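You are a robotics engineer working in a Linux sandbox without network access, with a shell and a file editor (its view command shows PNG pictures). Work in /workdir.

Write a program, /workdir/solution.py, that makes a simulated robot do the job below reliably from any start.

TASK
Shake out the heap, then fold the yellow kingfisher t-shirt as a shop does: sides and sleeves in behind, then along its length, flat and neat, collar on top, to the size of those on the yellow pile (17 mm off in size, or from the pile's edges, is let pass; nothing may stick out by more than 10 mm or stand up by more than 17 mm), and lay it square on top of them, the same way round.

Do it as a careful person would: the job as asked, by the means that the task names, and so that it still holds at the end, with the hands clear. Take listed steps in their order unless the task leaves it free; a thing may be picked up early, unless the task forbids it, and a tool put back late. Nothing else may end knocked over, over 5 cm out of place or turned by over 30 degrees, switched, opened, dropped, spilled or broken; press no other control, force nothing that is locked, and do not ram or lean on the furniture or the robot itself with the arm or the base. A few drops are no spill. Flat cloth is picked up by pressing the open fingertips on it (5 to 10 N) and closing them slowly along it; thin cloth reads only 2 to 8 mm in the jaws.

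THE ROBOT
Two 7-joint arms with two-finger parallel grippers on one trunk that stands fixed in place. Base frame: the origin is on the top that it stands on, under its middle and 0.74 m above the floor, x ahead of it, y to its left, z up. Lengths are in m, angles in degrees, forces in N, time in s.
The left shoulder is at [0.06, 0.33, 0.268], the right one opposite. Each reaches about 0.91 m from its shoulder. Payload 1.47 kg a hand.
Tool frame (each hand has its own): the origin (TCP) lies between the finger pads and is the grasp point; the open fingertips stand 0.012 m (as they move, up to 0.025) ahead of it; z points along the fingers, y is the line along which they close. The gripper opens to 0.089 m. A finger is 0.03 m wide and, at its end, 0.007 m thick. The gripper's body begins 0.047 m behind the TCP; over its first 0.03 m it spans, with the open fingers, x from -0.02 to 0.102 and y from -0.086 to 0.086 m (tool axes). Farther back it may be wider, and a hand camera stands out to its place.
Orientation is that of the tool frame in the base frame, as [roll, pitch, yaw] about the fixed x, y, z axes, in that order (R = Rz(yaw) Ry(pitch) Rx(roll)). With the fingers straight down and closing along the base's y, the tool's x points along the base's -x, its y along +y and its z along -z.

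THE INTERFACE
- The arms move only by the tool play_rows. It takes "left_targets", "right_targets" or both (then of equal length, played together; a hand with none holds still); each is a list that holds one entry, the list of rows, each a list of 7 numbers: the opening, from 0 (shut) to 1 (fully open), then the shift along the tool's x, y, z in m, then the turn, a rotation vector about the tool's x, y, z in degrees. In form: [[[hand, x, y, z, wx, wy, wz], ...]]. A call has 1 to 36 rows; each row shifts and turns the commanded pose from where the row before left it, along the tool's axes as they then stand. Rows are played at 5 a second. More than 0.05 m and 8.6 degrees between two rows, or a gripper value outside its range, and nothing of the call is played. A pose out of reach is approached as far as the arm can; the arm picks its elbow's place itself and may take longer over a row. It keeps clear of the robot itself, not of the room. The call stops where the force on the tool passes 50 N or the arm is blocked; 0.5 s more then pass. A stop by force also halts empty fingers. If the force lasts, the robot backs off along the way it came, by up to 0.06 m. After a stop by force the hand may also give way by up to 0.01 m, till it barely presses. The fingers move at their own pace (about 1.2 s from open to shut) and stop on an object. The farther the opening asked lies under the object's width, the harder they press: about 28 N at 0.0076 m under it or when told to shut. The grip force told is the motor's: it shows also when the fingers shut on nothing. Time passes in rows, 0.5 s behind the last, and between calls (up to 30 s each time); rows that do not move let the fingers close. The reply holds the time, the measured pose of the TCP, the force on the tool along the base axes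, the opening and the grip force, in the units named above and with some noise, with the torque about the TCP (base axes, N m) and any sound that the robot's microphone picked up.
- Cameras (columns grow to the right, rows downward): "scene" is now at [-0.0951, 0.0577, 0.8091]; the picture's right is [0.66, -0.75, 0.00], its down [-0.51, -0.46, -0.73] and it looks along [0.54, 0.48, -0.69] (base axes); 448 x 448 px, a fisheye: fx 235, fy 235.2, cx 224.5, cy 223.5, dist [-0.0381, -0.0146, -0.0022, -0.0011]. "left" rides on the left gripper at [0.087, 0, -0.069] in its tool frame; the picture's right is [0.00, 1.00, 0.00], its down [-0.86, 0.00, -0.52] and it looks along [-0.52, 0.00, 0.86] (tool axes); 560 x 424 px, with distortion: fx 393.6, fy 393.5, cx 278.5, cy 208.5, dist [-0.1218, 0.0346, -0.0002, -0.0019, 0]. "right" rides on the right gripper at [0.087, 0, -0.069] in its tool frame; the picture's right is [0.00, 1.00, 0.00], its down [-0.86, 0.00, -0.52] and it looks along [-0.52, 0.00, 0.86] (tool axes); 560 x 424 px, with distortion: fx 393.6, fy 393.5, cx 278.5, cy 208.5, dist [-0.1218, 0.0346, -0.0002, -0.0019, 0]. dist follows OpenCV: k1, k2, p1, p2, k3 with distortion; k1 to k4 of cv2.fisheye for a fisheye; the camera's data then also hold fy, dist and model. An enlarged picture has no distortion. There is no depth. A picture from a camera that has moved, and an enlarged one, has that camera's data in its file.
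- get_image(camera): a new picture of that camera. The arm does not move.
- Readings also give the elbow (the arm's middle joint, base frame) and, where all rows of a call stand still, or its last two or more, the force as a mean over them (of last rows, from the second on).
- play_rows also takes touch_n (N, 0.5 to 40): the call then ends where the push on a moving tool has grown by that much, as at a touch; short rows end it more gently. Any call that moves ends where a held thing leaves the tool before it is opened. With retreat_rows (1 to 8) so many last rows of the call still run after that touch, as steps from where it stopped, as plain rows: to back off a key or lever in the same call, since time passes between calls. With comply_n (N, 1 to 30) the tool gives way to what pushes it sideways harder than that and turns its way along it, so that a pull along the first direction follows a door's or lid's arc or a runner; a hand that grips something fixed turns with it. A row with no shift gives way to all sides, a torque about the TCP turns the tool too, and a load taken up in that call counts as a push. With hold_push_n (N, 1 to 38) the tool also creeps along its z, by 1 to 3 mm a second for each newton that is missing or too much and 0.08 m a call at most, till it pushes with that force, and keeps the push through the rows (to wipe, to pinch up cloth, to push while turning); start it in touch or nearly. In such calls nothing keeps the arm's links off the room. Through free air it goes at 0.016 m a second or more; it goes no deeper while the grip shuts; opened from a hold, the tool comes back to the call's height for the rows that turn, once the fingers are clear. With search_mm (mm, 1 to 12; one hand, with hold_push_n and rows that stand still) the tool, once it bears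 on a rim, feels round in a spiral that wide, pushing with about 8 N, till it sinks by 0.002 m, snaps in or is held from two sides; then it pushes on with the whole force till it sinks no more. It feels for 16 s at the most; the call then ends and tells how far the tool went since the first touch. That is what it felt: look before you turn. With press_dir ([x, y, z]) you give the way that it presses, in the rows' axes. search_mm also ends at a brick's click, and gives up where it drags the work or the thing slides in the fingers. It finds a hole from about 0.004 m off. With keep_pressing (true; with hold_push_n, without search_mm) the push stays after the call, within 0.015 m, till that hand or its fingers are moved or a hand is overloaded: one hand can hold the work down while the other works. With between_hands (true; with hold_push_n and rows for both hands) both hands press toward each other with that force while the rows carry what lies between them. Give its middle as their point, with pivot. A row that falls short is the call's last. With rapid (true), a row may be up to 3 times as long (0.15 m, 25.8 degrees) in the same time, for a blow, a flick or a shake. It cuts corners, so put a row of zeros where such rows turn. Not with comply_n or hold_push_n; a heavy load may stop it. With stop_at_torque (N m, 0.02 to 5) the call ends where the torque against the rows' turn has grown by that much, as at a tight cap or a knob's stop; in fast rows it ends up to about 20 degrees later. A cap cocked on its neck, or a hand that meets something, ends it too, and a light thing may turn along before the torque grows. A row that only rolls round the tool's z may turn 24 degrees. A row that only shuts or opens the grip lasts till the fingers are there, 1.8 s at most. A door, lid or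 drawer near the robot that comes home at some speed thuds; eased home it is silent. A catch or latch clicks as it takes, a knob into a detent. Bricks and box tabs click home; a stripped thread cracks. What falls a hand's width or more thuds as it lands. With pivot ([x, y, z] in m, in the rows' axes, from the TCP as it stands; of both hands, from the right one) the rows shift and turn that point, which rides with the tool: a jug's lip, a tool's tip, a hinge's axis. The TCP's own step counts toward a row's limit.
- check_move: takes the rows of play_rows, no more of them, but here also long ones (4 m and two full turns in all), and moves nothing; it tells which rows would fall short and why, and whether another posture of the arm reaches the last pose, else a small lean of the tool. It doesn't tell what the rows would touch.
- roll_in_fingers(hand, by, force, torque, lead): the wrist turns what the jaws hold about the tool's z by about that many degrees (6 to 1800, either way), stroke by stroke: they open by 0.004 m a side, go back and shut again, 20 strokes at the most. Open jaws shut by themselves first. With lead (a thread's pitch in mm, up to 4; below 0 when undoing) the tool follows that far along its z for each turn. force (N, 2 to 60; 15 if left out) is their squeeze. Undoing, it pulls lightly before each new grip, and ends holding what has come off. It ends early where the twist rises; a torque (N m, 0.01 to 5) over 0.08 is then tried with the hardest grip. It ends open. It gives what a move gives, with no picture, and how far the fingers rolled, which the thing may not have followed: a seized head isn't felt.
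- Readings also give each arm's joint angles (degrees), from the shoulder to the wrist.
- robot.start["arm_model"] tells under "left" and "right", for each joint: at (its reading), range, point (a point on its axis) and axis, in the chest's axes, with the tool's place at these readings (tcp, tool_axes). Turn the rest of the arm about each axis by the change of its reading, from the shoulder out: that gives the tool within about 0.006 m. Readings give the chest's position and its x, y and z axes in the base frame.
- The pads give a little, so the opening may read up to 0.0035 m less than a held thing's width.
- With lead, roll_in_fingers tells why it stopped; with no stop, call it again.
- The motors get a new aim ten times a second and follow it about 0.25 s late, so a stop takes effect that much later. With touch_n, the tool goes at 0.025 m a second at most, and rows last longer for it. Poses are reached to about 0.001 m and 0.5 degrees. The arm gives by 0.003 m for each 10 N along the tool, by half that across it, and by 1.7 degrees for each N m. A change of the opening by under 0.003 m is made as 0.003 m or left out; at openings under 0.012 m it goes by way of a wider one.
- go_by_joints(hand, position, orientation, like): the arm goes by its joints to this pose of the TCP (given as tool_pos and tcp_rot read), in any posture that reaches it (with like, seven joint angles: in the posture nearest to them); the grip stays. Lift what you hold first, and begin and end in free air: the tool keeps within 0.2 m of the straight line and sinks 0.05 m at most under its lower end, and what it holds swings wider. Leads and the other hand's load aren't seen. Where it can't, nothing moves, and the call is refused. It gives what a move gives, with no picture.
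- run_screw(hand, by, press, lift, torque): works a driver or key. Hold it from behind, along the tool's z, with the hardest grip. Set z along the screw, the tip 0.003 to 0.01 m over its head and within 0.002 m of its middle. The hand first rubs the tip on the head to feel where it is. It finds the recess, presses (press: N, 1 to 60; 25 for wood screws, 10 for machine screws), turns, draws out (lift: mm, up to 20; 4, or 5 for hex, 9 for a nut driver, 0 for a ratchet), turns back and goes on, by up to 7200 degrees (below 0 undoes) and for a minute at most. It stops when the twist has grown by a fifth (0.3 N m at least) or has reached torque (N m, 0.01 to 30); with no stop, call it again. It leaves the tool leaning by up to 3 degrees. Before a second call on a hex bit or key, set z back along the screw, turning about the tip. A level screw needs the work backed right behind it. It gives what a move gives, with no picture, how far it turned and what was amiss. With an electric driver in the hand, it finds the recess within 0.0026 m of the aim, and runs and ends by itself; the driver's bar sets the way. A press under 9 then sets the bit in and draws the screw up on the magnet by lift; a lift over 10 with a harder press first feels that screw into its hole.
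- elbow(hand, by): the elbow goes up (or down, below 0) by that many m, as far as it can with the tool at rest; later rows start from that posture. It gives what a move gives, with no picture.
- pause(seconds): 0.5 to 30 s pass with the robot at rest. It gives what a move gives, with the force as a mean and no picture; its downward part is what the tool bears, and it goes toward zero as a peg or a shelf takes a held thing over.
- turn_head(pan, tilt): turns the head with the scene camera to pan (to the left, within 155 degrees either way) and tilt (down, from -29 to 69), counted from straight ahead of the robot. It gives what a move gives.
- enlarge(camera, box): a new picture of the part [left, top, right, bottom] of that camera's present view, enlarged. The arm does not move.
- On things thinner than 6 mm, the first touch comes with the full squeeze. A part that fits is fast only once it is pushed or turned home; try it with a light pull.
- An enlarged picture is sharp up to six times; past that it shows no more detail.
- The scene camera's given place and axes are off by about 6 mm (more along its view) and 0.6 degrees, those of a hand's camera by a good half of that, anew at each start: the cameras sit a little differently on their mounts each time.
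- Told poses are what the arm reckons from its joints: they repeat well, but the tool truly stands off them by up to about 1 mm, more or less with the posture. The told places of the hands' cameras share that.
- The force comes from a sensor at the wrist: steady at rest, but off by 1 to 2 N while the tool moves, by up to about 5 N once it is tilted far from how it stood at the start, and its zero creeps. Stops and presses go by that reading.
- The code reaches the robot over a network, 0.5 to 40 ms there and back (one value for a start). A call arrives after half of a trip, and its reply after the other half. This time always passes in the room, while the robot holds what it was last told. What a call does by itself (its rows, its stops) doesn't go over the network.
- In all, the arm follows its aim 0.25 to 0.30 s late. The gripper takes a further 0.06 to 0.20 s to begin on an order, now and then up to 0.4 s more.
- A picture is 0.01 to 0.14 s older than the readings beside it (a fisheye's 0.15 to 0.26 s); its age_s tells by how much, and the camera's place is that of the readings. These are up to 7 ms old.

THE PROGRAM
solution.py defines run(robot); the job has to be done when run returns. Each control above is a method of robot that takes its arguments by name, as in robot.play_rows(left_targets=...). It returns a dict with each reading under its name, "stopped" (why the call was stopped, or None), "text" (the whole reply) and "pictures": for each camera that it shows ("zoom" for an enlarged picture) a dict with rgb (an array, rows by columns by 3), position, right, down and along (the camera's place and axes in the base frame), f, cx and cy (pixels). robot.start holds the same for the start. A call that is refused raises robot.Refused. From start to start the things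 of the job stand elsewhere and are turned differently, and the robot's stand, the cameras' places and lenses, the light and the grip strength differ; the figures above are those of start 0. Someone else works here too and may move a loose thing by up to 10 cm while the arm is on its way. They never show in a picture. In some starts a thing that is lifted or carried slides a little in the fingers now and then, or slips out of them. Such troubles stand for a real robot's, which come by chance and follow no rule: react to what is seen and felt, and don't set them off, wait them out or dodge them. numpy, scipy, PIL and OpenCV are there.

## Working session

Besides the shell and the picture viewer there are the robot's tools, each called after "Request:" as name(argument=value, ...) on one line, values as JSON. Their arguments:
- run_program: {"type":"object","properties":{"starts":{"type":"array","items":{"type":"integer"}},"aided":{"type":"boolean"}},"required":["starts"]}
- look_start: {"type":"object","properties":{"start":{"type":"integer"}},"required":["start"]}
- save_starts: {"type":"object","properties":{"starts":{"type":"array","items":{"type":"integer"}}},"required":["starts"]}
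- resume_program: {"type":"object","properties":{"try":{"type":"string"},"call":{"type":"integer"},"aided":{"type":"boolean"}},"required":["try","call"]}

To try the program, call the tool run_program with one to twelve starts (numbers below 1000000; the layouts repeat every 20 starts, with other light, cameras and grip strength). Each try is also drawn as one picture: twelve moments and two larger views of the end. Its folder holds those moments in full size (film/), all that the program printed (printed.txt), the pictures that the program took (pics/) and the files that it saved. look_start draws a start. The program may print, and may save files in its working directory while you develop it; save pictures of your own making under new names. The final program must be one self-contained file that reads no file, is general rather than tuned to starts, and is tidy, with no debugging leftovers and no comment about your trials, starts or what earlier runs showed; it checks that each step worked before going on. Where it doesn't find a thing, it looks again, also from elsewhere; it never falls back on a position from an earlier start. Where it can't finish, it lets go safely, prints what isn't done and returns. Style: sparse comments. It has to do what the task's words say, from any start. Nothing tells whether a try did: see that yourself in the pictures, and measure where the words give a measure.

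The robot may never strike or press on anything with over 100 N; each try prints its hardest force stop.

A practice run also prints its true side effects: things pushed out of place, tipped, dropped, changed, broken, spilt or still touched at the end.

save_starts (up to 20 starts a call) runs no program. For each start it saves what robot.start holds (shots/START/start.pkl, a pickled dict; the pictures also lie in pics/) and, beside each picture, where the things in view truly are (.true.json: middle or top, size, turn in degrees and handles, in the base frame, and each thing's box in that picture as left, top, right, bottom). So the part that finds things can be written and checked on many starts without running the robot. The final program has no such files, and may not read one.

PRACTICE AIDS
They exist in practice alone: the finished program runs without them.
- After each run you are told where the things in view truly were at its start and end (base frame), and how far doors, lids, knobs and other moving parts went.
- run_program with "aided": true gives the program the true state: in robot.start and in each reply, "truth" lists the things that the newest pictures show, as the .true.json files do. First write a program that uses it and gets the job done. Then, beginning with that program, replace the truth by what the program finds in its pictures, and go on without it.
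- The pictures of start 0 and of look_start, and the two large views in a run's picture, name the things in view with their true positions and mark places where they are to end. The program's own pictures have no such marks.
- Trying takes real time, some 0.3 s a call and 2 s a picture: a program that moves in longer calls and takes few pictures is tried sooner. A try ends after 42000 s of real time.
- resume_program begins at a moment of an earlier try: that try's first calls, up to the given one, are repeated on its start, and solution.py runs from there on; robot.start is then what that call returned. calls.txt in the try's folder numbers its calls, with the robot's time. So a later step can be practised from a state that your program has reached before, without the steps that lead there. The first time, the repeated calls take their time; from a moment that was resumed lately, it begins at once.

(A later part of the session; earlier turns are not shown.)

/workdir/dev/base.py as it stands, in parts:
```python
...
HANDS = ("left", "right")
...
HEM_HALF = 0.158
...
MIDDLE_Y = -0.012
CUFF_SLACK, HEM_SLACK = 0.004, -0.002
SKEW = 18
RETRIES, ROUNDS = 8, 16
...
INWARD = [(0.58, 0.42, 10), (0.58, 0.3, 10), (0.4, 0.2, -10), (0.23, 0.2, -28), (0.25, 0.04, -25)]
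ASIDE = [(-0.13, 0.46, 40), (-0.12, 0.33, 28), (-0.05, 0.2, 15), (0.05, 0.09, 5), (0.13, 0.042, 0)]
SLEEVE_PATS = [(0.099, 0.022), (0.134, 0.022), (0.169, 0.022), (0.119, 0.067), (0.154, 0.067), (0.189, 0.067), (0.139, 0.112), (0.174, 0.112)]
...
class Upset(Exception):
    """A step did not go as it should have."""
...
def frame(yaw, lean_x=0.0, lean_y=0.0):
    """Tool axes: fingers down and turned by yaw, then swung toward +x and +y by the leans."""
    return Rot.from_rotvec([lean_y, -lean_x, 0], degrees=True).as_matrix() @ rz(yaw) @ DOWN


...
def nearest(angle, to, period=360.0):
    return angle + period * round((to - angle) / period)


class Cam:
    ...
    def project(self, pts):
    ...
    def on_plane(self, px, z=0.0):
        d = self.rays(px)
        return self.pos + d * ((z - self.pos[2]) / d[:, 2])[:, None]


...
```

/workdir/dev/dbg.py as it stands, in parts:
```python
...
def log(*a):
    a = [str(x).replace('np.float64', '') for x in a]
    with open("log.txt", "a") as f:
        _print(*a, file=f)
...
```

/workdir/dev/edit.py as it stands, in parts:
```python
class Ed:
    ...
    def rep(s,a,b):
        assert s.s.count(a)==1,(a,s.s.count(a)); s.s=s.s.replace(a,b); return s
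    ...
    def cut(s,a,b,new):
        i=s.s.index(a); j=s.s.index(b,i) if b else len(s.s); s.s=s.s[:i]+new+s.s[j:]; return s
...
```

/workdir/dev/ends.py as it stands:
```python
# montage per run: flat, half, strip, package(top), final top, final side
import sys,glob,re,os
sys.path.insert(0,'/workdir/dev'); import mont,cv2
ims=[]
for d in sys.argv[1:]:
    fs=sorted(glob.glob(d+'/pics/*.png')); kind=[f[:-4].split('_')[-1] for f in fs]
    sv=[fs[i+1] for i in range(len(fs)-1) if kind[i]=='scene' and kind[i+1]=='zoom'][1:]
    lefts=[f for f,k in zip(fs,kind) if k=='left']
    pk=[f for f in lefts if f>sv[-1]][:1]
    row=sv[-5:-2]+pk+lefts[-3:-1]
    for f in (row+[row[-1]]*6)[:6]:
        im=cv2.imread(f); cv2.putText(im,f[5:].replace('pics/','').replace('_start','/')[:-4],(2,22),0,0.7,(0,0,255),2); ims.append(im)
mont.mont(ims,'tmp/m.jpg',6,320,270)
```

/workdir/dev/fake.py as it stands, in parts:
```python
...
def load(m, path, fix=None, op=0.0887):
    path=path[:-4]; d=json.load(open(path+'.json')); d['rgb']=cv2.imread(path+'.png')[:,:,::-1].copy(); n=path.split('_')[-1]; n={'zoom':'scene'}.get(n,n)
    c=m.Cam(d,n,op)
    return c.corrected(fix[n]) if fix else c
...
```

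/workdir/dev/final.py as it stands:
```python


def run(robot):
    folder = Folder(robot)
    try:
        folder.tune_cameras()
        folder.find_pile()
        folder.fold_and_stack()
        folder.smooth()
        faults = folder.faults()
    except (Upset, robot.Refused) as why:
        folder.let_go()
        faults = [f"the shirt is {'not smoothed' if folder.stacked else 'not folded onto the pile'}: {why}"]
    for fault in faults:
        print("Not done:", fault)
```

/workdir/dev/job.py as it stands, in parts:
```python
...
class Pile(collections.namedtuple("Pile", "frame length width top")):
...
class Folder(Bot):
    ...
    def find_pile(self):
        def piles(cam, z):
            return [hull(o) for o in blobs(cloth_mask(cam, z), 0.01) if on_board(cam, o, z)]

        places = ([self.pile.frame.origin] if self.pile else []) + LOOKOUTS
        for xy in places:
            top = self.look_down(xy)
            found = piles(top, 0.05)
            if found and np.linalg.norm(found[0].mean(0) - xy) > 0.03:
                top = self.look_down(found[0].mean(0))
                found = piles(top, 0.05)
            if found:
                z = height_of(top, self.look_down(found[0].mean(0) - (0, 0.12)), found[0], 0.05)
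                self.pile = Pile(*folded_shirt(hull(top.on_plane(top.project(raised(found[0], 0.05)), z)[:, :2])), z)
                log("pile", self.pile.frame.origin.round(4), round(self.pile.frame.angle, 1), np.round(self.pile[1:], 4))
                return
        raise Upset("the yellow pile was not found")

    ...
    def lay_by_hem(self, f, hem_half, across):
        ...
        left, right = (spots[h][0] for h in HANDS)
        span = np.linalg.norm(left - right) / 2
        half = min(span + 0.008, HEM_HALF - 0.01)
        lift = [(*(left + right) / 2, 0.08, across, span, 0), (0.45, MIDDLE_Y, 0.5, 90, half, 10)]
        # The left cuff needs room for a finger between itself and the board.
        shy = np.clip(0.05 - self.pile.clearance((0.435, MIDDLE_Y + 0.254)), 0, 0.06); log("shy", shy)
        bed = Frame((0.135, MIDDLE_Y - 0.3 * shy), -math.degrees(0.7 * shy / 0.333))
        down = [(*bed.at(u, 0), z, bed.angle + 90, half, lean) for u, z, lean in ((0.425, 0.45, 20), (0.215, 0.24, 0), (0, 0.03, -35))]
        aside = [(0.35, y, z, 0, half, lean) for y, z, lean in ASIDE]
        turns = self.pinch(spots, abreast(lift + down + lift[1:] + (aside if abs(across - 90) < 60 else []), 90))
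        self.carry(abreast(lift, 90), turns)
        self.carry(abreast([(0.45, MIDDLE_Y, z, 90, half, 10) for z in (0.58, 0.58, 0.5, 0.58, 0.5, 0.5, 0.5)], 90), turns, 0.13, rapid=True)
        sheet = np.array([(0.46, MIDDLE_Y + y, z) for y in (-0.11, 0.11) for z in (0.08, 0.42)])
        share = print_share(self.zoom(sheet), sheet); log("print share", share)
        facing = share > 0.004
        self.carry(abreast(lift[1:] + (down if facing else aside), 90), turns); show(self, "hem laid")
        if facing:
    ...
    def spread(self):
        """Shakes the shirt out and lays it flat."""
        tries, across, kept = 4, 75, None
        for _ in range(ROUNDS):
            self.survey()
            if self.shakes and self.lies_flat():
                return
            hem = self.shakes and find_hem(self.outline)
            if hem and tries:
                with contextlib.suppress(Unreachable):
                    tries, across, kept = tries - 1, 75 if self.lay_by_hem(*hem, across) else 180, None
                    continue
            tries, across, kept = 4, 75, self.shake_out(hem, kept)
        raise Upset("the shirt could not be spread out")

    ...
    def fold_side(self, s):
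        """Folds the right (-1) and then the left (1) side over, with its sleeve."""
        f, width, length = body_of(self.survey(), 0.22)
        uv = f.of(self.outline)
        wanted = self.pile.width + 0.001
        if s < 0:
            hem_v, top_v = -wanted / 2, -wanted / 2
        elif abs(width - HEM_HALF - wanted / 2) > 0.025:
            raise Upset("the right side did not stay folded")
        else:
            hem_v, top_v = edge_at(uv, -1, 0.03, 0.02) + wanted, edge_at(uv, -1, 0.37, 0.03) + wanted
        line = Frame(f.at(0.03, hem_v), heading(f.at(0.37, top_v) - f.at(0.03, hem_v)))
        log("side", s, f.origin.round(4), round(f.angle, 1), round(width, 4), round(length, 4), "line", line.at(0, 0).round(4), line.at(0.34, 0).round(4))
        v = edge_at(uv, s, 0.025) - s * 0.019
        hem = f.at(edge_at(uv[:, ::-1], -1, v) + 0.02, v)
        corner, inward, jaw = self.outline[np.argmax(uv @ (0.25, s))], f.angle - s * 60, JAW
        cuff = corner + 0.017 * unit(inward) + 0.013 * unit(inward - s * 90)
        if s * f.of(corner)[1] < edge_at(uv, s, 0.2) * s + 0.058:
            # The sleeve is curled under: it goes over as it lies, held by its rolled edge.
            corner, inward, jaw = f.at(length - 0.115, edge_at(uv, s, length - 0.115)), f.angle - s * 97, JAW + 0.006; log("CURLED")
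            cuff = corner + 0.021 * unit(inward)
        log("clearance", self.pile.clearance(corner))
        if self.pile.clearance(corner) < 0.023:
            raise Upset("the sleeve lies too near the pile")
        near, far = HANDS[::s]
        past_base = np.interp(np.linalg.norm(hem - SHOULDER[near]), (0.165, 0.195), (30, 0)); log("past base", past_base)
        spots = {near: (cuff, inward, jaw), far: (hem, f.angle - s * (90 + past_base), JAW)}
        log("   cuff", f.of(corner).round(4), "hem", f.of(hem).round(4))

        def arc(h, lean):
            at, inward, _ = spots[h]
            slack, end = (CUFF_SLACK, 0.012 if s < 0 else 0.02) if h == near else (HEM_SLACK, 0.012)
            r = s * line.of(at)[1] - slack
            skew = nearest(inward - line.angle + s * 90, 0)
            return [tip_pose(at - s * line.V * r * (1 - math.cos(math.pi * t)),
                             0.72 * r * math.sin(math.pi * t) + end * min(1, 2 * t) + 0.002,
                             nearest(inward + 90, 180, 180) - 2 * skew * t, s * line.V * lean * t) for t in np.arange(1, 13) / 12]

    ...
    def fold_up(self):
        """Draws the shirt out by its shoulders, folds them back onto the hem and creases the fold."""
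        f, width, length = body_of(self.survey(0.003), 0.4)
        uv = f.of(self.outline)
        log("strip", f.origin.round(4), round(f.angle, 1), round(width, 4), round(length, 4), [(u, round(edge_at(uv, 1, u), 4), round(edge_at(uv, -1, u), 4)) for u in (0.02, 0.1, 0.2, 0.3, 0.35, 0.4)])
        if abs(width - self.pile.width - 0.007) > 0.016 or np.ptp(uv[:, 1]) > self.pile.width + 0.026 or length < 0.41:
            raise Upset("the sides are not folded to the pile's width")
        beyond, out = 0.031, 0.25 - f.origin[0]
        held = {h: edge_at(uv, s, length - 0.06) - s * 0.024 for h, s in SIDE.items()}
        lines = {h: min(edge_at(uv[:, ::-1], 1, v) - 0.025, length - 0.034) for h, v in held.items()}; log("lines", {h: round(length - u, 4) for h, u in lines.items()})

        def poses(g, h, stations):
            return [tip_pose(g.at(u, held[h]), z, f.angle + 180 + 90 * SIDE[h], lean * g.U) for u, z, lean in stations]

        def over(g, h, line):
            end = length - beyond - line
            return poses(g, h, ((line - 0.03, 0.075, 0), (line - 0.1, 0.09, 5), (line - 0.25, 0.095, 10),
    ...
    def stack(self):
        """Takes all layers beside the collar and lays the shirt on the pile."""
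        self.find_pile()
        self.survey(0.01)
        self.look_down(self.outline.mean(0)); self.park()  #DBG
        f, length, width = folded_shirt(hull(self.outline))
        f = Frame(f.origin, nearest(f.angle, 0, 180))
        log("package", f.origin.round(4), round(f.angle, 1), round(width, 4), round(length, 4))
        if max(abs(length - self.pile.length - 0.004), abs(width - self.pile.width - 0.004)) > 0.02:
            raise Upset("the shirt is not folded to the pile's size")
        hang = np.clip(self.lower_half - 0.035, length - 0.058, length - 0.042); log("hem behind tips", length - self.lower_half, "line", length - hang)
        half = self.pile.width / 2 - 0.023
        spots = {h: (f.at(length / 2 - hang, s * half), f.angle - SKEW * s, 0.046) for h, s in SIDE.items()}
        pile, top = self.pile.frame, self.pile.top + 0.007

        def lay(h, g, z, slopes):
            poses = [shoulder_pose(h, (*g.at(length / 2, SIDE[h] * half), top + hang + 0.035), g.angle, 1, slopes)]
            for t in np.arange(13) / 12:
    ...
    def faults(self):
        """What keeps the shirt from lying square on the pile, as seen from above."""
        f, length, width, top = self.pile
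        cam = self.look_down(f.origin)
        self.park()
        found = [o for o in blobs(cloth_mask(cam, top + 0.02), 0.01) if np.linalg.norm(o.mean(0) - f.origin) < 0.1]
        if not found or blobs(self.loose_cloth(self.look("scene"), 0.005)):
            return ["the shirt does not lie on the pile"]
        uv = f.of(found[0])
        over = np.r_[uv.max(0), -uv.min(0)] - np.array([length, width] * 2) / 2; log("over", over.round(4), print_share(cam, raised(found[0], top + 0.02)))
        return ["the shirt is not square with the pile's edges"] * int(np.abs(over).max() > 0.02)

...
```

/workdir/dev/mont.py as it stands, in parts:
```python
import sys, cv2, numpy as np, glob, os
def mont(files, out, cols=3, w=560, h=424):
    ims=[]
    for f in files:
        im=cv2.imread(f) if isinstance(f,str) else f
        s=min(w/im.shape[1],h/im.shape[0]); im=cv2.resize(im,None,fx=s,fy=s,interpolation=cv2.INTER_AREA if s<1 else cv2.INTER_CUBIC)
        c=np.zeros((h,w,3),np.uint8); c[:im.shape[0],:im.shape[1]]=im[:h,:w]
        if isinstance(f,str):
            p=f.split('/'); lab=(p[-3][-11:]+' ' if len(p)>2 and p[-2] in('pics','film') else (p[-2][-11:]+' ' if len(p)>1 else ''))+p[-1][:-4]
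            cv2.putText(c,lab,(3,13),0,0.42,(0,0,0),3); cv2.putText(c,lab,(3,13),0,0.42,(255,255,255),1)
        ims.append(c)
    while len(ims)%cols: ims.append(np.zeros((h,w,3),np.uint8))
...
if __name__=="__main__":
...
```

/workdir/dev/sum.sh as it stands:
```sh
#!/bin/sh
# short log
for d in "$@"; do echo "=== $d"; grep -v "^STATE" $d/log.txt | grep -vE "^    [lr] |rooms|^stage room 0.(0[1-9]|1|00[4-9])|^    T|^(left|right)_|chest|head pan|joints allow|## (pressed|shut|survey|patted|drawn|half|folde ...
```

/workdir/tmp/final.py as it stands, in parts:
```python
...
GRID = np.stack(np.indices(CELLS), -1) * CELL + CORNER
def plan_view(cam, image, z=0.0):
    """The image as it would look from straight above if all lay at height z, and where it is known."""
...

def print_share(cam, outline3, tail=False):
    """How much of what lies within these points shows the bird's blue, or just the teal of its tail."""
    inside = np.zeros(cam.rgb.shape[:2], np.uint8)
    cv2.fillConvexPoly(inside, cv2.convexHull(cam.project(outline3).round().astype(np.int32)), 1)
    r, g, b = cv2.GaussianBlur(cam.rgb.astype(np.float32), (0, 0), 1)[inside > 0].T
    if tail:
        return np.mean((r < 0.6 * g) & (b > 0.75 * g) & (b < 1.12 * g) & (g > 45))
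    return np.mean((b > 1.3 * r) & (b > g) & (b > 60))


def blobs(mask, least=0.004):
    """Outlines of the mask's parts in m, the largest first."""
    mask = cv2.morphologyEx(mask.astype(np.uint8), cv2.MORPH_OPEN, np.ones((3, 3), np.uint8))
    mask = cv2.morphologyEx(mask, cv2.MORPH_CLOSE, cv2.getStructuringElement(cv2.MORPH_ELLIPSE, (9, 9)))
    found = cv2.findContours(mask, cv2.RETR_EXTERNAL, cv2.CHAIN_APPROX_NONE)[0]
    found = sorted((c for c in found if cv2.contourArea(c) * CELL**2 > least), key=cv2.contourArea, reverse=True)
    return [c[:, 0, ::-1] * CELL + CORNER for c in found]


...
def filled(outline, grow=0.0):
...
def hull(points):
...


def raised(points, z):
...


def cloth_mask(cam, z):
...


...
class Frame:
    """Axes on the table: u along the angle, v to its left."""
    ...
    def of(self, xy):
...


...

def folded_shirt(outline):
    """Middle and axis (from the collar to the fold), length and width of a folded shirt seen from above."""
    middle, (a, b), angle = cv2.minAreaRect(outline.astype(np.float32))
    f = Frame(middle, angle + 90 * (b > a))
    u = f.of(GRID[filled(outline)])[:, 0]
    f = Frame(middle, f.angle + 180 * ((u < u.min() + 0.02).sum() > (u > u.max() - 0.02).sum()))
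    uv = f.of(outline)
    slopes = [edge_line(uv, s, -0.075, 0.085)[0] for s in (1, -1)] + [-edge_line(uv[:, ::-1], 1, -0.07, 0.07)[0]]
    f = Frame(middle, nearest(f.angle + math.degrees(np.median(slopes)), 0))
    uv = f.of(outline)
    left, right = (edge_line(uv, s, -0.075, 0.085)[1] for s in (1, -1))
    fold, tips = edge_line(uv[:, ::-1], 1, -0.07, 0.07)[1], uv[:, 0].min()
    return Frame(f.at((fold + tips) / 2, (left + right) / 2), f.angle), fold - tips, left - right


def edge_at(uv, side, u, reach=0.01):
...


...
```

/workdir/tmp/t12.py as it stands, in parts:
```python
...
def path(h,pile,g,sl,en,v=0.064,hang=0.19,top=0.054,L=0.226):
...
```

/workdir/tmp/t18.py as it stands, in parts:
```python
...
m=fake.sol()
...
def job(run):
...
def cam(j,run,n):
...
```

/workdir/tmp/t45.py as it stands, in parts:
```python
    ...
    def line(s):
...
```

```bash
cd /workdir && cat > tmp/ed44.py <<'E'
import sys; sys.path.insert(0,'dev')
from edit import Ed
with Ed('see.py') as e:
    e.cut('def print_share','def blobs','''def blue(cam, tail=False):
    """Where the picture shows the bird's blue, or just the teal of its tail."""
    r, g, b = np.moveaxis(cv2.GaussianBlur(cam.rgb.astype(np.float32), (0, 0), 1), -1, 0)
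    if tail:
        return (r < 0.6 * g) & (b > 0.75 * g) & (b < 1.12 * g) & (g > 45)
    return (b > 1.3 * r) & (b > g) & (b > 60)


def print_share(cam, points, tail=False):
    inside = np.zeros(cam.rgb.shape[:2], np.uint8)
    cv2.fillConvexPoly(inside, cv2.convexHull(cam.project(points).round().astype(np.int32)), 1)
    return blue(cam, tail)[inside > 0].mean()


''')
    e.rep('def folded_shirt(outline):','def folded_shirt(cam, outline, z):')
    e.rep('''    """Middle and axis (from the collar to the fold), length and width of a folded shirt seen from above."""
''','''    """Middle and axis (from the collar to the fold, where the bird lies), length and width of a folded shirt."""
''')
    e.rep('''    f = Frame(middle, angle + 90 * (b > a))
    u = f.of(GRID[filled(outline)])[:, 0]
    f = Frame(middle, f.angle + 180 * ((u < u.min() + 0.02).sum() > (u > u.max() - 0.02).sum()))
''','''    f = Frame(middle, nearest(angle + 90 * (b > a), 0, 180))
    bird = GRID[filled(outline) & (plan_view(cam, blue(cam), z)[0] > 0.5)]
    f = Frame(middle, f.angle + 180 * (f.of(bird)[:, 0].sum() < 0))
''')
with Ed('base.py') as e:
    e.rep("ASIDE = [(-0.13, 0.46, 40), (-0.12, 0.33, 28), (-0.05, 0.2, 15), (0.05, 0.09, 5), (0.13, 0.042, 0)]",
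          "ASIDE = [(-0.13, 0.46, 40), (-0.125, 0.33, 28), (-0.06, 0.2, 15), (0.04, 0.09, 5), (0.118, 0.042, 0)]")
    e.rep("CUFF_SLACK, HEM_SLACK = 0.004, -0.002","CUFF_SLACK, HEM_SLACK = 0.004, -0.002\nNARROWER = np.array([0.006, 0.011])")
with Ed('job.py') as e:
    e.rep("aside = [(0.35, y,","aside = [(0.358, y,")
    e.rep("Pile(*folded_shirt(hull(top.on_plane(top.project(raised(found[0], 0.05)), z)[:, :2])), z)",
          "Pile(*folded_shirt(top, hull(top.on_plane(top.project(raised(found[0], 0.05)), z)[:, :2]), z), z)")
    e.rep('''folded_shirt(hull(self.outline))
        f = Frame(f.origin, nearest(f.angle, 0, 180))
''','''folded_shirt(self.cam, hull(self.outline), 0.01)
''')
    e.rep('''        if max(abs(length - self.pile.length - 0.004), abs(width - self.pile.width - 0.004)) > 0.02:
            raise Upset("the shirt is not folded to the pile's size")''','''        if max(abs(length - self.pile.length - 0.004), abs(width - self.pile.width)) > 0.02 or abs(f.angle) > 45:
            raise Upset("the shirt is not folded like those on the pile")''')
    e.rep("            if hem and tries:","            if hem and tries and hem[0].origin[0] > 0.16:")
    e.rep('''        wanted = self.pile.width + 0.001
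        if s < 0:
            hem_v, top_v = -wanted / 2, -wanted / 2
        elif abs(width - HEM_HALF - wanted / 2) > 0.025:
            raise Upset("the right side did not stay folded")
        else:
            hem_v, top_v = edge_at(uv, -1, 0.03, 0.02) + wanted, edge_at(uv, -1, 0.37, 0.03) + wanted
''','''        # The folds spread when they are pressed flat, most where the sleeves lie.
        wanted = self.pile.width - NARROWER
        if s < 0:
            hem_v, top_v = -wanted / 2
        elif abs(width - HEM_HALF - wanted[0] / 2) > 0.025:
            raise Upset("the right side did not stay folded")
        else:
            hem_v, top_v = wanted + (edge_at(uv, -1, 0.03, 0.02), edge_at(uv, -1, 0.37, 0.03))
''')
    e.rep('''        near, far = HANDS[::s]
''','''        near, far = HANDS[::s]
        droop = np.clip(length - 0.118 - f.of(corner)[0], 0, 0.025); log("droop", droop)
''')
    e.rep('''            slack, end = (CUFF_SLACK, 0.012 if s < 0 else 0.02) if h == near else (HEM_SLACK, 0.012)
''','''            slack, ahead, end = (CUFF_SLACK - droop / 2, droop, 0.012 if s < 0 else 0.02) if h == near else (HEM_SLACK, 0, 0.012)
''')
    e.rep("at - s * line.V * r * (1 - math.cos(math.pi * t)),","at + line.U * ahead * t - s * line.V * r * (1 - math.cos(math.pi * t)),")
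    e.rep("if abs(width - self.pile.width - 0.007) > 0.016 or np.ptp(uv[:, 1]) > self.pile.width + 0.026 or length < 0.41:",
          "if abs(width - self.pile.width + 0.003) > 0.015 or np.ptp(uv[:, 1]) > self.pile.width + 0.024 or length < 0.41:")
    e.rep("edge_at(uv, s, length - 0.06) - s * 0.024","edge_at(uv, s, length - 0.06) - s * 0.02")
    e.rep("int(np.abs(over).max() > 0.02)","int(np.abs(over).max() > 0.017)")
E
python3 tmp/ed44.py; python3 dev/strip.py tmp/final.py; dev/go.sh spread views; python3 tmp/t36.py 2>&1 | grep -v "^==" | cut -c1-40 | paste -sd' ' | fold -w 220; cat tmp/t34.py | head -50; ls shots | wc -l
```

```text
1196 lines; longest 148
hem 64    stage room 0.011 {'left': ([14.0, -21 hem 86    stage room -0.002 {'left': ([28.0, -4 right    stage room 0.026 {'left': ([0.0, 23.0 left    stage room 0.014 {'left': ([28.0, -0. up    stage room 0.007 {'left':
 ([-10.0, 32    stage room 0.061 {'right': ([38.0, 4. stack    stage room 0.100 {'left': ([41.0, -22    stage room 0.005 {'left': ([75.0, -27 UPSET the fingers did not catch all laye hem 62    stage room 0.023 {'left': (
[3.0, -22. hem 85    stage room -0.002 {'left': ([28.0, -4 right    stage room 0.019 {'left': ([0.0, 23.0 left    stage room 0.012 {'left': ([47.0, -11 up    stage room 0.015 {'left': ([-20.0, 22    stage room 0.070 {'ri
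ght': ([42.0, 11 stack    stage room 0.100 {'left': ([35.0, -26    stage room 0.002 {'left': ([74.0, -35 UPSET the fingers did not catch all laye hem 64    stage room 0.012 {'left': ([13.0, -21    ! right t=11.9 [0.21 0.
04 0.09] elbow hem 86    stage room -0.003 {'left': ([28.0, -4 right    stage room 0.033 {'left': ([0.0, 23.0 left    stage room 0.012 {'left': ([46.0, -9. up    stage room 0.012 {'left': ([-13.0, 30    stage room 0.065 
{'right': ([42.0, 7. stack    stage room 0.100 {'left': ([38.0, -27    stage room 0.004 {'left': ([101.0, -4 UPSET the fingers did not catch all laye
import sys,re,time; sys.path.insert(0,'/workdir/tmp')
from t18 import *
m.log=lambda *a:0
ims=[]
for d in sorted(glob.glob('runs/03[1289]_start*')):
    run=d[5:]
    fs=sorted(glob.glob(d+'/pics/*.png')); num=lambda f:int(f.split('/')[-1][:3])
    j=job(run); ks=[i+1 for i in range(len(fs)-2) if fs[i].endswith('scene.png') and fs[i+1].endswith('zoom.png') and num(fs[i])>40]
    for k in ks[:(14 if run=='039_start204' else 8 if run=='039_start112' else 3)]:
        c=cam(j,run,num(fs[k])); b=m.blobs(j.loose_cloth(c,0.005))
        if not b: continue
        j.outline=o=b[0]; j.cam=c
        flat=j.lies_flat(); t=time.time(); hem=None if flat else m.find_hem(o); t=time.time()-t
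        pts=[hem[0].at(0,s*hem[1]) for s in (1,-1)] if hem else []
        im=draw(c,o,0.005,[])
        for p in pts: i,kk=((p-m.CORNER)/m.CELL).round().astype(int); cv2.circle(im,(int(799-kk),int(619-i)),12,(0,0,255),-1)
        cv2.putText(im,'%s %d %s'%(run.replace('_start','/'),num(fs[k]),'FLAT' if flat else ''),(5,40),0,1.4,(255,0,0) if flat else (0,0,255),3); ims.append(im)
        if flat and run[:3]!='039': break
print(len(ims))
mont.mont(ims,'tmp/m.jpg',10,195,188)
60
```

```bash
cd /workdir && cp dev/job.py tmp/job_042.py
python3 - <<'E'
import sys; sys.argv=['x']
exec(open('/workdir/tmp/t18.py').read().split('if __name__')[0])
for run,n in (('041_start411',None),('041_start409',None)):
    import json,os
    j=job(run); c0=j.pile.frame.origin
    fs=sorted(glob.glob('runs/%s/pics/*_left.png'%run))
    tops=[s for s in fs if json.load(open(s[:-3]+'json'))['along'][2]<-0.97 and np.linalg.norm(np.array(json.load(open(s[:-3]+'json'))['position'][:2])-c0)<0.035]
    c=cam(j,run,int(os.path.basename(tops[0])[:3])); o=m.blobs(m.cloth_mask(c,0.048),0.01)
    o=[x for x in o if np.linalg.norm(x.mean(0)-c0)<0.1][0]
    f,l,w=m.folded_shirt(c,m.hull(o),0.048); print(f.origin,f.angle,l,w)
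E
```

```text
[0.33451078 0.40390904] 0.44420136947805466 0.21775789715875288 0.17878366945229962
[0.3348881  0.42582082] 5.501430594176996 0.2204717773520305 0.1812913122231064
```

Request:
run_program(starts=[407,415,416,417,418,419], aided=true)

```text
start 407: the program ran to its end; ended at 442 s after 236 calls; force stops 0; side effects: none; picture: runs/042_start407/film.png
truly, at the start (base frame, m): yellow kingfisher t-shirt middle [0.299, 0.087, 0.032], its own corners (two of the hem, then the upper outer ends) [[0.295, 0.166, 0.001], [0.304, 0.094, 0.001], [0.201, 0.038, 0.001], [0.376, 0.142, 0.001]], the middle of its top edge [0.277, 0.003, 0.005], 20% lying open; folded yellow t-shirt middle [0.362, 0.412, 0.043], turned 90.0 degrees; folded yellow t-shirt middle [0.352, 0.409, 0.022], turned 88.0 degrees; shirt ware board middle [0.357, 0.407, 0.006], turned 89.0 degrees
truly, at the end (base frame, m): yellow kingfisher t-shirt middle [0.377, 0.414, 0.065], its own corners (two of the hem, then the upper outer ends) [[0.283, 0.4, 0.058], [0.28, 0.433, 0.061], [0.422, 0.379, 0.064], [0.339, 0.478, 0.07]], the middle of its top edge [0.253, 0.422, 0.055], 27% lying open; folded yellow t-shirt middle [0.362, 0.412, 0.043], turned 90.0 degrees; folded yellow t-shirt middle [0.352, 0.409, 0.022], turned 88.0 degrees; shirt ware board middle [0.357, 0.407, 0.006], turned 89.0 degrees

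start 415: the program ran to its end; ended at 427 s after 229 calls; force stops 1, the hardest at 53 N; side effects: none; picture: runs/042_start415/film.png
truly, at the start (base frame, m): yellow kingfisher t-shirt middle [0.299, 0.087, 0.032], its own corners (two of the hem, then the upper outer ends) [[0.295, 0.166, 0.001], [0.304, 0.094, 0.001], [0.201, 0.038, 0.001], [0.376, 0.142, 0.001]], the middle of its top edge [0.277, 0.003, 0.005], 20% lying open; folded yellow t-shirt middle [0.354, 0.395, 0.043], turned 95.0 degrees; folded yellow t-shirt middle [0.342, 0.387, 0.022], turned 93.0 degrees; shirt ware board middle [0.35, 0.39, 0.006], turned 94.0 degrees
truly, at the end (base frame, m): yellow kingfisher t-shirt middle [0.372, 0.394, 0.064], its own corners (two of the hem, then the upper outer ends) [[0.29, 0.379, 0.057], [0.271, 0.417, 0.061], [0.415, 0.37, 0.062], [0.361, 0.449, 0.069]], the middle of its top edge [0.25, 0.382, 0.055], 28% lying open; folded yellow t-shirt middle [0.354, 0.395, 0.043], turned 95.0 degrees; folded yellow t-shirt middle [0.342, 0.387, 0.022], turned 93.0 degrees; shirt ware board middle [0.35, 0.39, 0.006], turned 94.0 degrees

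start 416: the program ran to its end; ended at 393 s after 208 calls; force stops 0; side effects: none; picture: runs/042_start416/film.png
truly, at the start (base frame, m): yellow kingfisher t-shirt middle [0.281, 0.093, 0.032], its own corners (two of the hem, then the upper outer ends) [[0.285, 0.014, 0.001], [0.276, 0.086, 0.001], [0.379, 0.142, 0.001], [0.204, 0.038, 0.001]], the middle of its top edge [0.303, 0.177, 0.005], 21% lying open; folded yellow t-shirt middle [0.35, 0.413, 0.043], turned 83.0 degrees; folded yellow t-shirt middle [0.34, 0.417, 0.022], turned 81.0 degrees; shirt ware board middle [0.344, 0.409, 0.006], turned 82.0 degrees
truly, at the end (base frame, m): yellow kingfisher t-shirt middle [0.365, 0.409, 0.064], its own corners (two of the hem, then the upper outer ends) [[0.286, 0.41, 0.062], [0.27, 0.451, 0.065], [0.377, 0.366, 0.063], [0.381, 0.458, 0.074]], the middle of its top edge [0.242, 0.428, 0.055], 28% lying open; folded yellow t-shirt middle [0.35, 0.413, 0.043], turned 83.0 degrees; folded yellow t-shirt middle [0.34, 0.417, 0.022], turned 81.0 degrees; shirt ware board middle [0.344, 0.409, 0.006], turned 82.0 degrees

start 417: the program ran to its end; ended at 444 s after 261 calls; force stops 2, the hardest at 73 N; side effects: none; picture: runs/042_start417/film.png
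truly, at the start (base frame, m): yellow kingfisher t-shirt middle [0.299, 0.087, 0.032], its own corners (two of the hem, then the upper outer ends) [[0.295, 0.166, 0.001], [0.304, 0.094, 0.001], [0.201, 0.038, 0.001], [0.376, 0.142, 0.001]], the middle of its top edge [0.277, 0.003, 0.005], 20% lying open; folded yellow t-shirt middle [0.337, 0.408, 0.043], turned 91.0 degrees; folded yellow t-shirt middle [0.327, 0.405, 0.022], turned 88.0 degrees; shirt ware board middle [0.332, 0.404, 0.006], turned 90.0 degrees
truly, at the end (base frame, m): yellow kingfisher t-shirt middle [0.339, -0.017, 0.009], its own corners (two of the hem, then the upper outer ends) [[0.274, 0.229, 0.008], [0.349, 0.123, 0.01], [0.31, -0.225, 0.019], [0.547, 0.001, 0.007]], the middle of its top edge [0.373, -0.192, 0.002], 57% lying open; folded yellow t-shirt middle [0.337, 0.408, 0.043], turned 91.0 degrees; folded yellow t-shirt middle [0.327, 0.405, 0.022], turned 88.0 degrees; shirt ware board middle [0.332, 0.404, 0.006], turned 90.0 degrees

start 418: the program ran to its end; ended at 430 s after 224 calls; force stops 0; side effects: none; picture: runs/042_start418/film.png
truly, at the start (base frame, m): yellow kingfisher t-shirt middle [0.299, 0.087, 0.032], its own corners (two of the hem, then the upper outer ends) [[0.295, 0.166, 0.001], [0.304, 0.094, 0.001], [0.201, 0.038, 0.001], [0.376, 0.142, 0.001]], the middle of its top edge [0.277, 0.003, 0.005], 20% lying open; folded yellow t-shirt middle [0.335, 0.392, 0.043], turned 97.0 degrees; folded yellow t-shirt middle [0.323, 0.383, 0.022], turned 94.0 degrees; shirt ware board middle [0.33, 0.387, 0.006], turned 95.0 degrees
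truly, at the end (base frame, m): yellow kingfisher t-shirt middle [0.352, 0.394, 0.065], its own corners (two of the hem, then the upper outer ends) [[0.269, 0.382, 0.063], [0.247, 0.41, 0.063], [0.376, 0.397, 0.064], [0.332, 0.449, 0.069]], the middle of its top edge [0.231, 0.379, 0.055], 27% lying open; folded yellow t-shirt middle [0.335, 0.392, 0.043], turned 97.0 degrees; folded yellow t-shirt middle [0.323, 0.383, 0.022], turned 94.0 degrees; shirt ware board middle [0.33, 0.387, 0.006], turned 95.0 degrees

start 419: the program ran to its end; ended at 393 s after 210 calls; force stops 0; side effects: none; picture: runs/042_start419/film.png
truly, at the start (base frame, m): yellow kingfisher t-shirt middle [0.281, 0.093, 0.032], its own corners (two of the hem, then the upper outer ends) [[0.285, 0.014, 0.001], [0.276, 0.086, 0.001], [0.379, 0.142, 0.001], [0.204, 0.038, 0.001]], the middle of its top edge [0.303, 0.177, 0.005], 21% lying open; folded yellow t-shirt middle [0.339, 0.413, 0.043], turned 91.0 degrees; folded yellow t-shirt middle [0.329, 0.409, 0.022], turned 88.0 degrees; shirt ware board middle [0.334, 0.408, 0.006], turned 89.0 degrees
truly, at the end (base frame, m): yellow kingfisher t-shirt middle [0.355, 0.416, 0.064], its own corners (two of the hem, then the upper outer ends) [[0.282, 0.4, 0.065], [0.26, 0.435, 0.066], [0.373, 0.361, 0.063], [0.326, 0.461, 0.069]], the middle of its top edge [0.232, 0.417, 0.055], 27% lying open; folded yellow t-shirt middle [0.339, 0.413, 0.043], turned 91.0 degrees; folded yellow t-shirt middle [0.329, 0.409, 0.022], turned 88.0 degrees; shirt ware board middle [0.334, 0.408, 0.006], turned 89.0 degrees
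```

```bash
cd /workdir; dev/sum.sh runs/042_* | grep -vE "^(past base|clearance|shy|lines|droop 0.0$)" | cut -c1-190; python3 dev/ends.py runs/042_*
```

```text
=== runs/042_start407
pile [0.3607 0.4101] 0.2 [0.2207 0.1794 0.048 ]
## stretched 0.256 t=65.0 
cuff print share 0.01612120932166201
## cuffs laid t=72.7 
flat? [ 0.3899 -0.1948] 77.4 0.2665 0.3824 0.0597
hem misfit 0.16
print share 0.0
## hem laid t=103.2 
flat? [ 0.1847 -0.0212] -2.7 0.3281 0.3297 0.0363
hem misfit 0.07
stage room 0.003 
print share 0.010207908848543827
## hem laid t=134.9 
flat? [ 0.0921 -0.0149] -2.9 0.321 0.4446 0.0099
side -1 [ 0.0921 -0.0149] -3.0 0.3212 0.445 line [ 0.1174 -0.1031] [ 0.4571 -0.1186]
   cuff [ 0.3371 -0.2386] hem [ 0.0271 -0.146 ]
## still closing t=175.1 
## still closing t=176.2 
side 1 [0.0932 0.0201] -3.4 0.2515 0.4443 line [0.1261 0.0682] [0.4653 0.0442]
   cuff [0.3413 0.2036] hem [0.022  0.1017]
## still closing t=216.9 
## still closing t=218.1 
strip [ 0.095  -0.0173] -3.0 0.1764 0.4421 [(0.02, (0.0854), (-0.083)), (0.1, (0.0882), (-0.0879)), (0.2, (0.0886), (-0.089)), (0.3, (0.088), (-0.0869)), (0.35, (0.0866), (-0.0886)), (0.4, (
## still closing t=260.5 
## still closing t=261.7 
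MISS ['right']
## still closing t=267.6 
## still closing t=268.8 
pile [0.3615 0.4101] 0.1 [0.2211 0.1803 0.046 ]
package [ 0.3449 -0.0408] 0.2 0.1804 0.222
hem behind tips 0.00808568612013344 line 0.04308568612013344
stage room -0.004 
REPORT pile [0.362, 0.412, 0.043] 90.0 corners [[98.0, -87.0], [106.0, 88.0], [-113.0, 65.0], [-89.0, -78.0]] neck [-109.   11.] own [[-79.0, -11.0], [-82.0, 21.0], [62.0, -35.0], [-23.0, 66
REPORT pile [0.362, 0.412, 0.043] 90.0 corners [[104.0, -87.0], [111.0, 86.0], [-112.0, 65.0], [-91.0, -80.0]] neck [-109.   10.] own [[-79.0, -12.0], [-82.0, 21.0], [60.0, -33.0], [-23.0, 6
over [ 0.0051  0.0078  0.004  -0.001 ] 0.029600444511794718
FAULTS []
=== runs/042_start415
pile [0.354  0.3935] 4.5 [0.2193 0.1792 0.049 ]
## stretched 0.255 t=61.8 
cuff print share 0.01569728634888485
## cuffs laid t=69.4 
flat? [ 0.4077 -0.2163] 86.2 0.241 0.3527 0.0479
hem misfit 0.16
print share 0.0
## hem laid t=101.1 
flat? [ 0.1855 -0.0297] 1.7 0.3361 0.3321 0.028
hem misfit 0.06
stage room 0.002 
STOPPED clock: 120.2
stops so far: 1, the hardest at 53 N
stopped in row 7 (left hand): the force on the tool passed its limit at 53 N (the readings are from after the stop); the commanded pose is now the measured one
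print share 0.010817988121828456
## hem laid t=133.8 
flat? [ 0.0944 -0.0166] -3.3 0.3167 0.444 0.0109
side -1 [ 0.0945 -0.0166] -3.2 0.3167 0.4443 line [ 0.1196 -0.1048] [ 0.4592 -0.1214]
   cuff [ 0.3267 -0.2434] hem [ 0.0258 -0.1435]
side 1 [0.096  0.0225] -4.3 0.2424 0.441 line [0.13   0.0742] [0.4681 0.0385]
   cuff [0.3258 0.2137] hem [0.0194 0.0953]
strip [ 0.0965 -0.0076] -5.7 0.1773 0.4401 [(0.02, (0.0807), (-0.0893)), (0.1, (0.0884), (-0.0883)), (0.2, (0.0911), (-0.0911)), (0.3, (0.0882), (-0.089)), (0.35, (0.086), (-0.0877)), (0.4, 
## still closing t=251.4 
## still closing t=252.6 
pile [0.3531 0.3933] 5.9 [0.2211 0.1803 0.047 ]
package [ 0.3417 -0.0266] -7.2 0.1869 0.2229
hem behind tips 0.011866903212598257 line 0.04686690321259826
REPORT pile [0.354, 0.395, 0.043] 95.0 corners [[111.0, -86.0], [103.0, 90.0], [-93.0, 81.0], [-96.0, -76.0]] neck [-108.   -1.] own [[-64.0, -8.0], [-82.0, 28.0], [59.0, -31.0], [12.0, 52.0
REPORT pile [0.354, 0.395, 0.043] 95.0 corners [[114.0, -86.0], [107.0, 90.0], [-92.0, 82.0], [-92.0, -82.0]] neck [-105.   -4.] own [[-65.0, -10.0], [-81.0, 29.0], [59.0, -30.0], [12.0, 53.
over [0.0069 0.0051 0.0066 0.0066] 0.028922922420286216
FAULTS []
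=== runs/042_start416
pile [0.3486 0.4127] -6.9 [0.2187 0.1802 0.048 ]
## stretched 0.255 t=63.0 
cuff print share 0.0
## cuffs laid t=70.9 
flat? [ 0.1836 -0.0342] -0.1 0.3928 0.2565 0.0569
hem misfit 0.07
print share 0.014494070148877113
## hem laid t=100.9 
flat? [ 0.1038 -0.0142] -4.0 0.3182 0.4428 0.0055
side -1 [ 0.1041 -0.014 ] -4.1 0.3185 0.4453 line [ 0.1279 -0.103 ] [ 0.4672 -0.1247]
   cuff [ 0.3325 -0.2219] hem [ 0.0229 -0.1414]
side 1 [0.1061 0.0247] -4.7 0.2427 0.4432 line [0.1405 0.0773] [0.4788 0.0433]
   cuff [0.3382 0.2048] hem [0.0214 0.0989]
strip [ 0.1044 -0.0046] -5.6 0.1781 0.4428 [(0.02, (0.0875), (-0.0874)), (0.1, (0.0896), (-0.0859)), (0.2, (0.0894), (-0.0911)), (0.3, (0.0897), (-0.0887)), (0.35, (0.0859), (-0.0877)), (0.4
pile [0.3487 0.4124] -6.9 [0.2193 0.1806 0.047 ]
package [ 0.343  -0.0019] -8.9 0.1865 0.2206
hem behind tips 0.01382864555049601 line 0.048828645550496014
REPORT pile [0.35, 0.413, 0.043] 83.0 corners [[103.0, 81.0], [-107.0, 66.0], [-82.0, -81.0], [101.0, -93.0]] neck [-109.    4.] own [[-61.0, -10.0], [-84.0, 28.0], [33.0, -44.0], [27.0, 47.
REPORT pile [0.35, 0.413, 0.043] 83.0 corners [[108.0, 81.0], [-89.0, 85.0], [-83.0, -86.0], [107.0, -94.0]] neck [-109.    2.] own [[-63.0, -11.0], [-84.0, 28.0], [33.0, -43.0], [25.0, 48.0
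over [0.0034 0.0062 0.0074 0.0073] 0.03130417305228249
FAULTS []
=== runs/042_start417
pile [0.3364 0.4072] -0.3 [0.2184 0.1797 0.048 ]
## stretched 0.240 t=62.5 
cuff print share 0.01445447900209861
## cuffs laid t=70.2 
flat? [ 0.2983 -0.0348] 9.1 0.3507 0.2365 0.0719
hem misfit 0.17
print share 0.0
## hem laid t=101.5 
flat? [ 0.1923 -0.0285] -4.0 0.3415 0.3315 0.0359
hem misfit 0.08
print share 0.014091491383941486
## hem laid t=133.9 
flat? [ 0.0973 -0.0132] -4.8 0.3167 0.4433 0.0067
side -1 [ 0.0974 -0.0135] -4.7 0.3166 0.4471 line [ 0.1203 -0.1025] [ 0.4593 -0.1276]
droop 0.004912800875171153
   cuff [ 0.3241 -0.24  ] hem [ 0.0229 -0.1407]
side 1 [0.0997 0.0261] -5.8 0.2412 0.4459 line [0.1351 0.0781] [0.4728 0.0385]
CURLED
   cuff [0.3309 0.1589] hem [0.0194 0.0986]
strip [ 0.0965 -0.0057] -5.3 0.1809 0.4459 [(0.02, (0.087), (-0.0879)), (0.1, (0.0897), (-0.0896)), (0.2, (0.0917), (-0.0921)), (0.3, (0.091), (-0.09)), (0.35, (0.0898), (-0.091)), (0.4, (0.
pile [0.3349 0.4073] -0.2 [0.2218 0.1815 0.044 ]
package [ 0.3453 -0.0128] -7.8 0.1884 0.2252
hem behind tips 0.00882247508183956 line 0.04382247508183956
STOPPED clock: 310.7
stops so far: 1, the hardest at 66 N
stopped in row 4 (right hand): the force on the tool passed its limit at 66 N (the readings are from after the stop) (hand on the other arm); the commanded pose is now the measured one
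STOPPED clock: 311.9
stops so far: 2, the hardest at 73 N
stopped in row 4 (right hand): the force on the tool passed its limit at 73 N (the readings are from after the stop) (hand on the other arm); the commanded pose is now the measured one
UPSET in stack a move ended early (stopped in row 4 (right hand): the force on the tool passed its limit at 73 N (the readings are from after the stop) (hand on the other arm); the commanded
## upset t=311.9 stop=stopped in row 4 (right hand): the force on the tool passed its limit at 73 N (the readings are from after the stop) (hand on the other arm); the commanded pose is now 
flat? [0.2409 0.0057] -10.1 0.1879 0.2212 0.0937
hem misfit 0.26
## stretched 0.139 t=342.2 
cuff print share 0.0
## cuffs laid t=349.7 
flat? [ 0.2279 -0.0674] 36.8 0.266 0.3035 0.0355
hem misfit 0.24
print share 0.0060436381668664
## hem laid t=379.7 
flat? [ 0.1331 -0.0281] -4.1 0.3679 0.241 0.0713
hem misfit 0.26
## stretched 0.187 t=412.5 
cuff print share 0.0
## cuffs laid t=419.8 
flat? [0.2646 0.1419] -63.8 0.2818 0.3412 0.0832
hem misfit 0.26
UPSET in spread something hard lies under the fingers
## upset t=441.8 
GAVE UP something hard lies under the fingers
STOPPED clock: 444.2
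stops so far: 2, the hardest at 73 N
stopped in row 3 (right hand): the held thing left the tool; the commanded pose is now the measured one
=== runs/042_start418
pile [0.3356 0.3909] 6.4 [0.2219 0.1814 0.042 ]
## stretched 0.254 t=61.8 
cuff print share 0.018009781962791974
## cuffs laid t=69.6 
flat? [ 0.4074 -0.2192] 87.5 0.2239 0.3507 0.0567
hem misfit 0.18
print share 0.0
## hem laid t=101.3 
flat? [ 0.1982 -0.0277] 0.5 0.3317 0.3191 0.0369
hem misfit 0.07
stage room 0.003 
print share 0.013679221242546252
## hem laid t=135.4 
flat? [ 0.104  -0.0134] -3.0 0.3177 0.4398 0.0088
side -1 [ 0.1042 -0.0135] -3.0 0.3178 0.4408 line [ 0.1296 -0.1026] [ 0.4693 -0.1178]
   cuff [ 0.3427 -0.239 ] hem [ 0.0236 -0.1424]
side 1 [0.1042 0.023 ] -3.2 0.2435 0.4404 line [0.1372 0.0769] [0.4766 0.0557]
CURLED
   cuff [0.3254 0.1691] hem [0.0208 0.0983]
strip [ 0.1019 -0.0118] -2.9 0.1758 0.4412 [(0.02, (0.0838), (-0.0843)), (0.1, (0.087), (-0.0878)), (0.2, (0.0895), (-0.0893)), (0.3, (0.0879), (-0.0874)), (0.35, (0.0869), (-0.0874)), (0.4,
pile [0.3352 0.3912] 6.5 [0.2221 0.1806 0.044 ]
package [ 0.3431 -0.0182] -4.7 0.1769 0.2222
hem behind tips 0.009372772548914277 line 0.04437277254891428
REPORT pile [0.335, 0.392, 0.043] 97.0 corners [[105.0, -89.0], [107.0, 89.0], [-91.0, 84.0], [-90.0, -77.0]] neck [-106.    1.] own [[-66.0, -1.0], [-86.0, 28.0], [39.0, 0.0], [4.0, 56.0]] 
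REPORT pile [0.335, 0.392, 0.043] 97.0 corners [[109.0, -90.0], [110.0, 88.0], [-91.0, 86.0], [-90.0, -79.0]] neck [-105.   -0.] own [[-67.0, -2.0], [-85.0, 29.0], [41.0, -0.0], [4.0, 57.0]]
over [0.0044 0.003  0.0056 0.0041] 0.0343016702530997
FAULTS []
=== runs/042_start419
pile [0.3398 0.4111] 0.3 [0.2208 0.1808 0.045 ]
## still closing t=51.8 
## stretched 0.255 t=64.7 
cuff print share 0.0
## cuffs laid t=72.7 
flat? [ 0.1849 -0.028 ] 2.0 0.3728 0.2396 0.0587
hem misfit 0.08
print share 0.013681604710628457
## hem laid t=101.1 
flat? [ 0.0987 -0.0149] -4.8 0.3203 0.4403 0.008
side -1 [ 0.0985 -0.015 ] -4.8 0.3206 0.4419 line [ 0.1211 -0.1046] [ 0.4601 -0.1307]
   cuff [ 0.3337 -0.2378] hem [ 0.0246 -0.1399]
side 1 [0.0996 0.0162] -4.2 0.2554 0.4412 line [0.1334 0.0675] [0.4719 0.035 ]
   cuff [0.3293 0.2166] hem [0.0213 0.1073]
strip [ 0.0976 -0.022 ] -4.4 0.1744 0.441 [(0.02, (0.0892), (-0.081)), (0.1, (0.0893), (-0.0888)), (0.2, (0.0874), (-0.088)), (0.3, (0.0845), (-0.0851)), (0.35, (0.0842), (-0.0844)), (0.4, (
## still closing t=217.2 
## still closing t=218.4 
pile [0.3395 0.411 ] 0.4 [0.2208 0.181  0.044 ]
package [ 0.3381 -0.0432] -3.1 0.1813 0.2234
hem behind tips 0.02128533576397018 line 0.056285335763970185
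REPORT pile [0.339, 0.413, 0.043] 91.0 corners [[111.0, -81.0], [106.0, 91.0], [-122.0, 56.0], [-100.0, -68.0]] neck [-106.   10.] own [[-56.0, -11.0], [-78.0, 22.0], [35.0, -54.0], [-11.0, 
REPORT pile [0.339, 0.413, 0.043] 91.0 corners [[114.0, -82.0], [109.0, 90.0], [-123.0, 55.0], [-97.0, -73.0]] neck [-107.    6.] own [[-57.0, -12.0], [-79.0, 23.0], [33.0, -53.0], [-12.0, 4
over [ 0.0097  0.0102  0.0097 -0.003 ] 0.03596873144666535
FAULTS []
```

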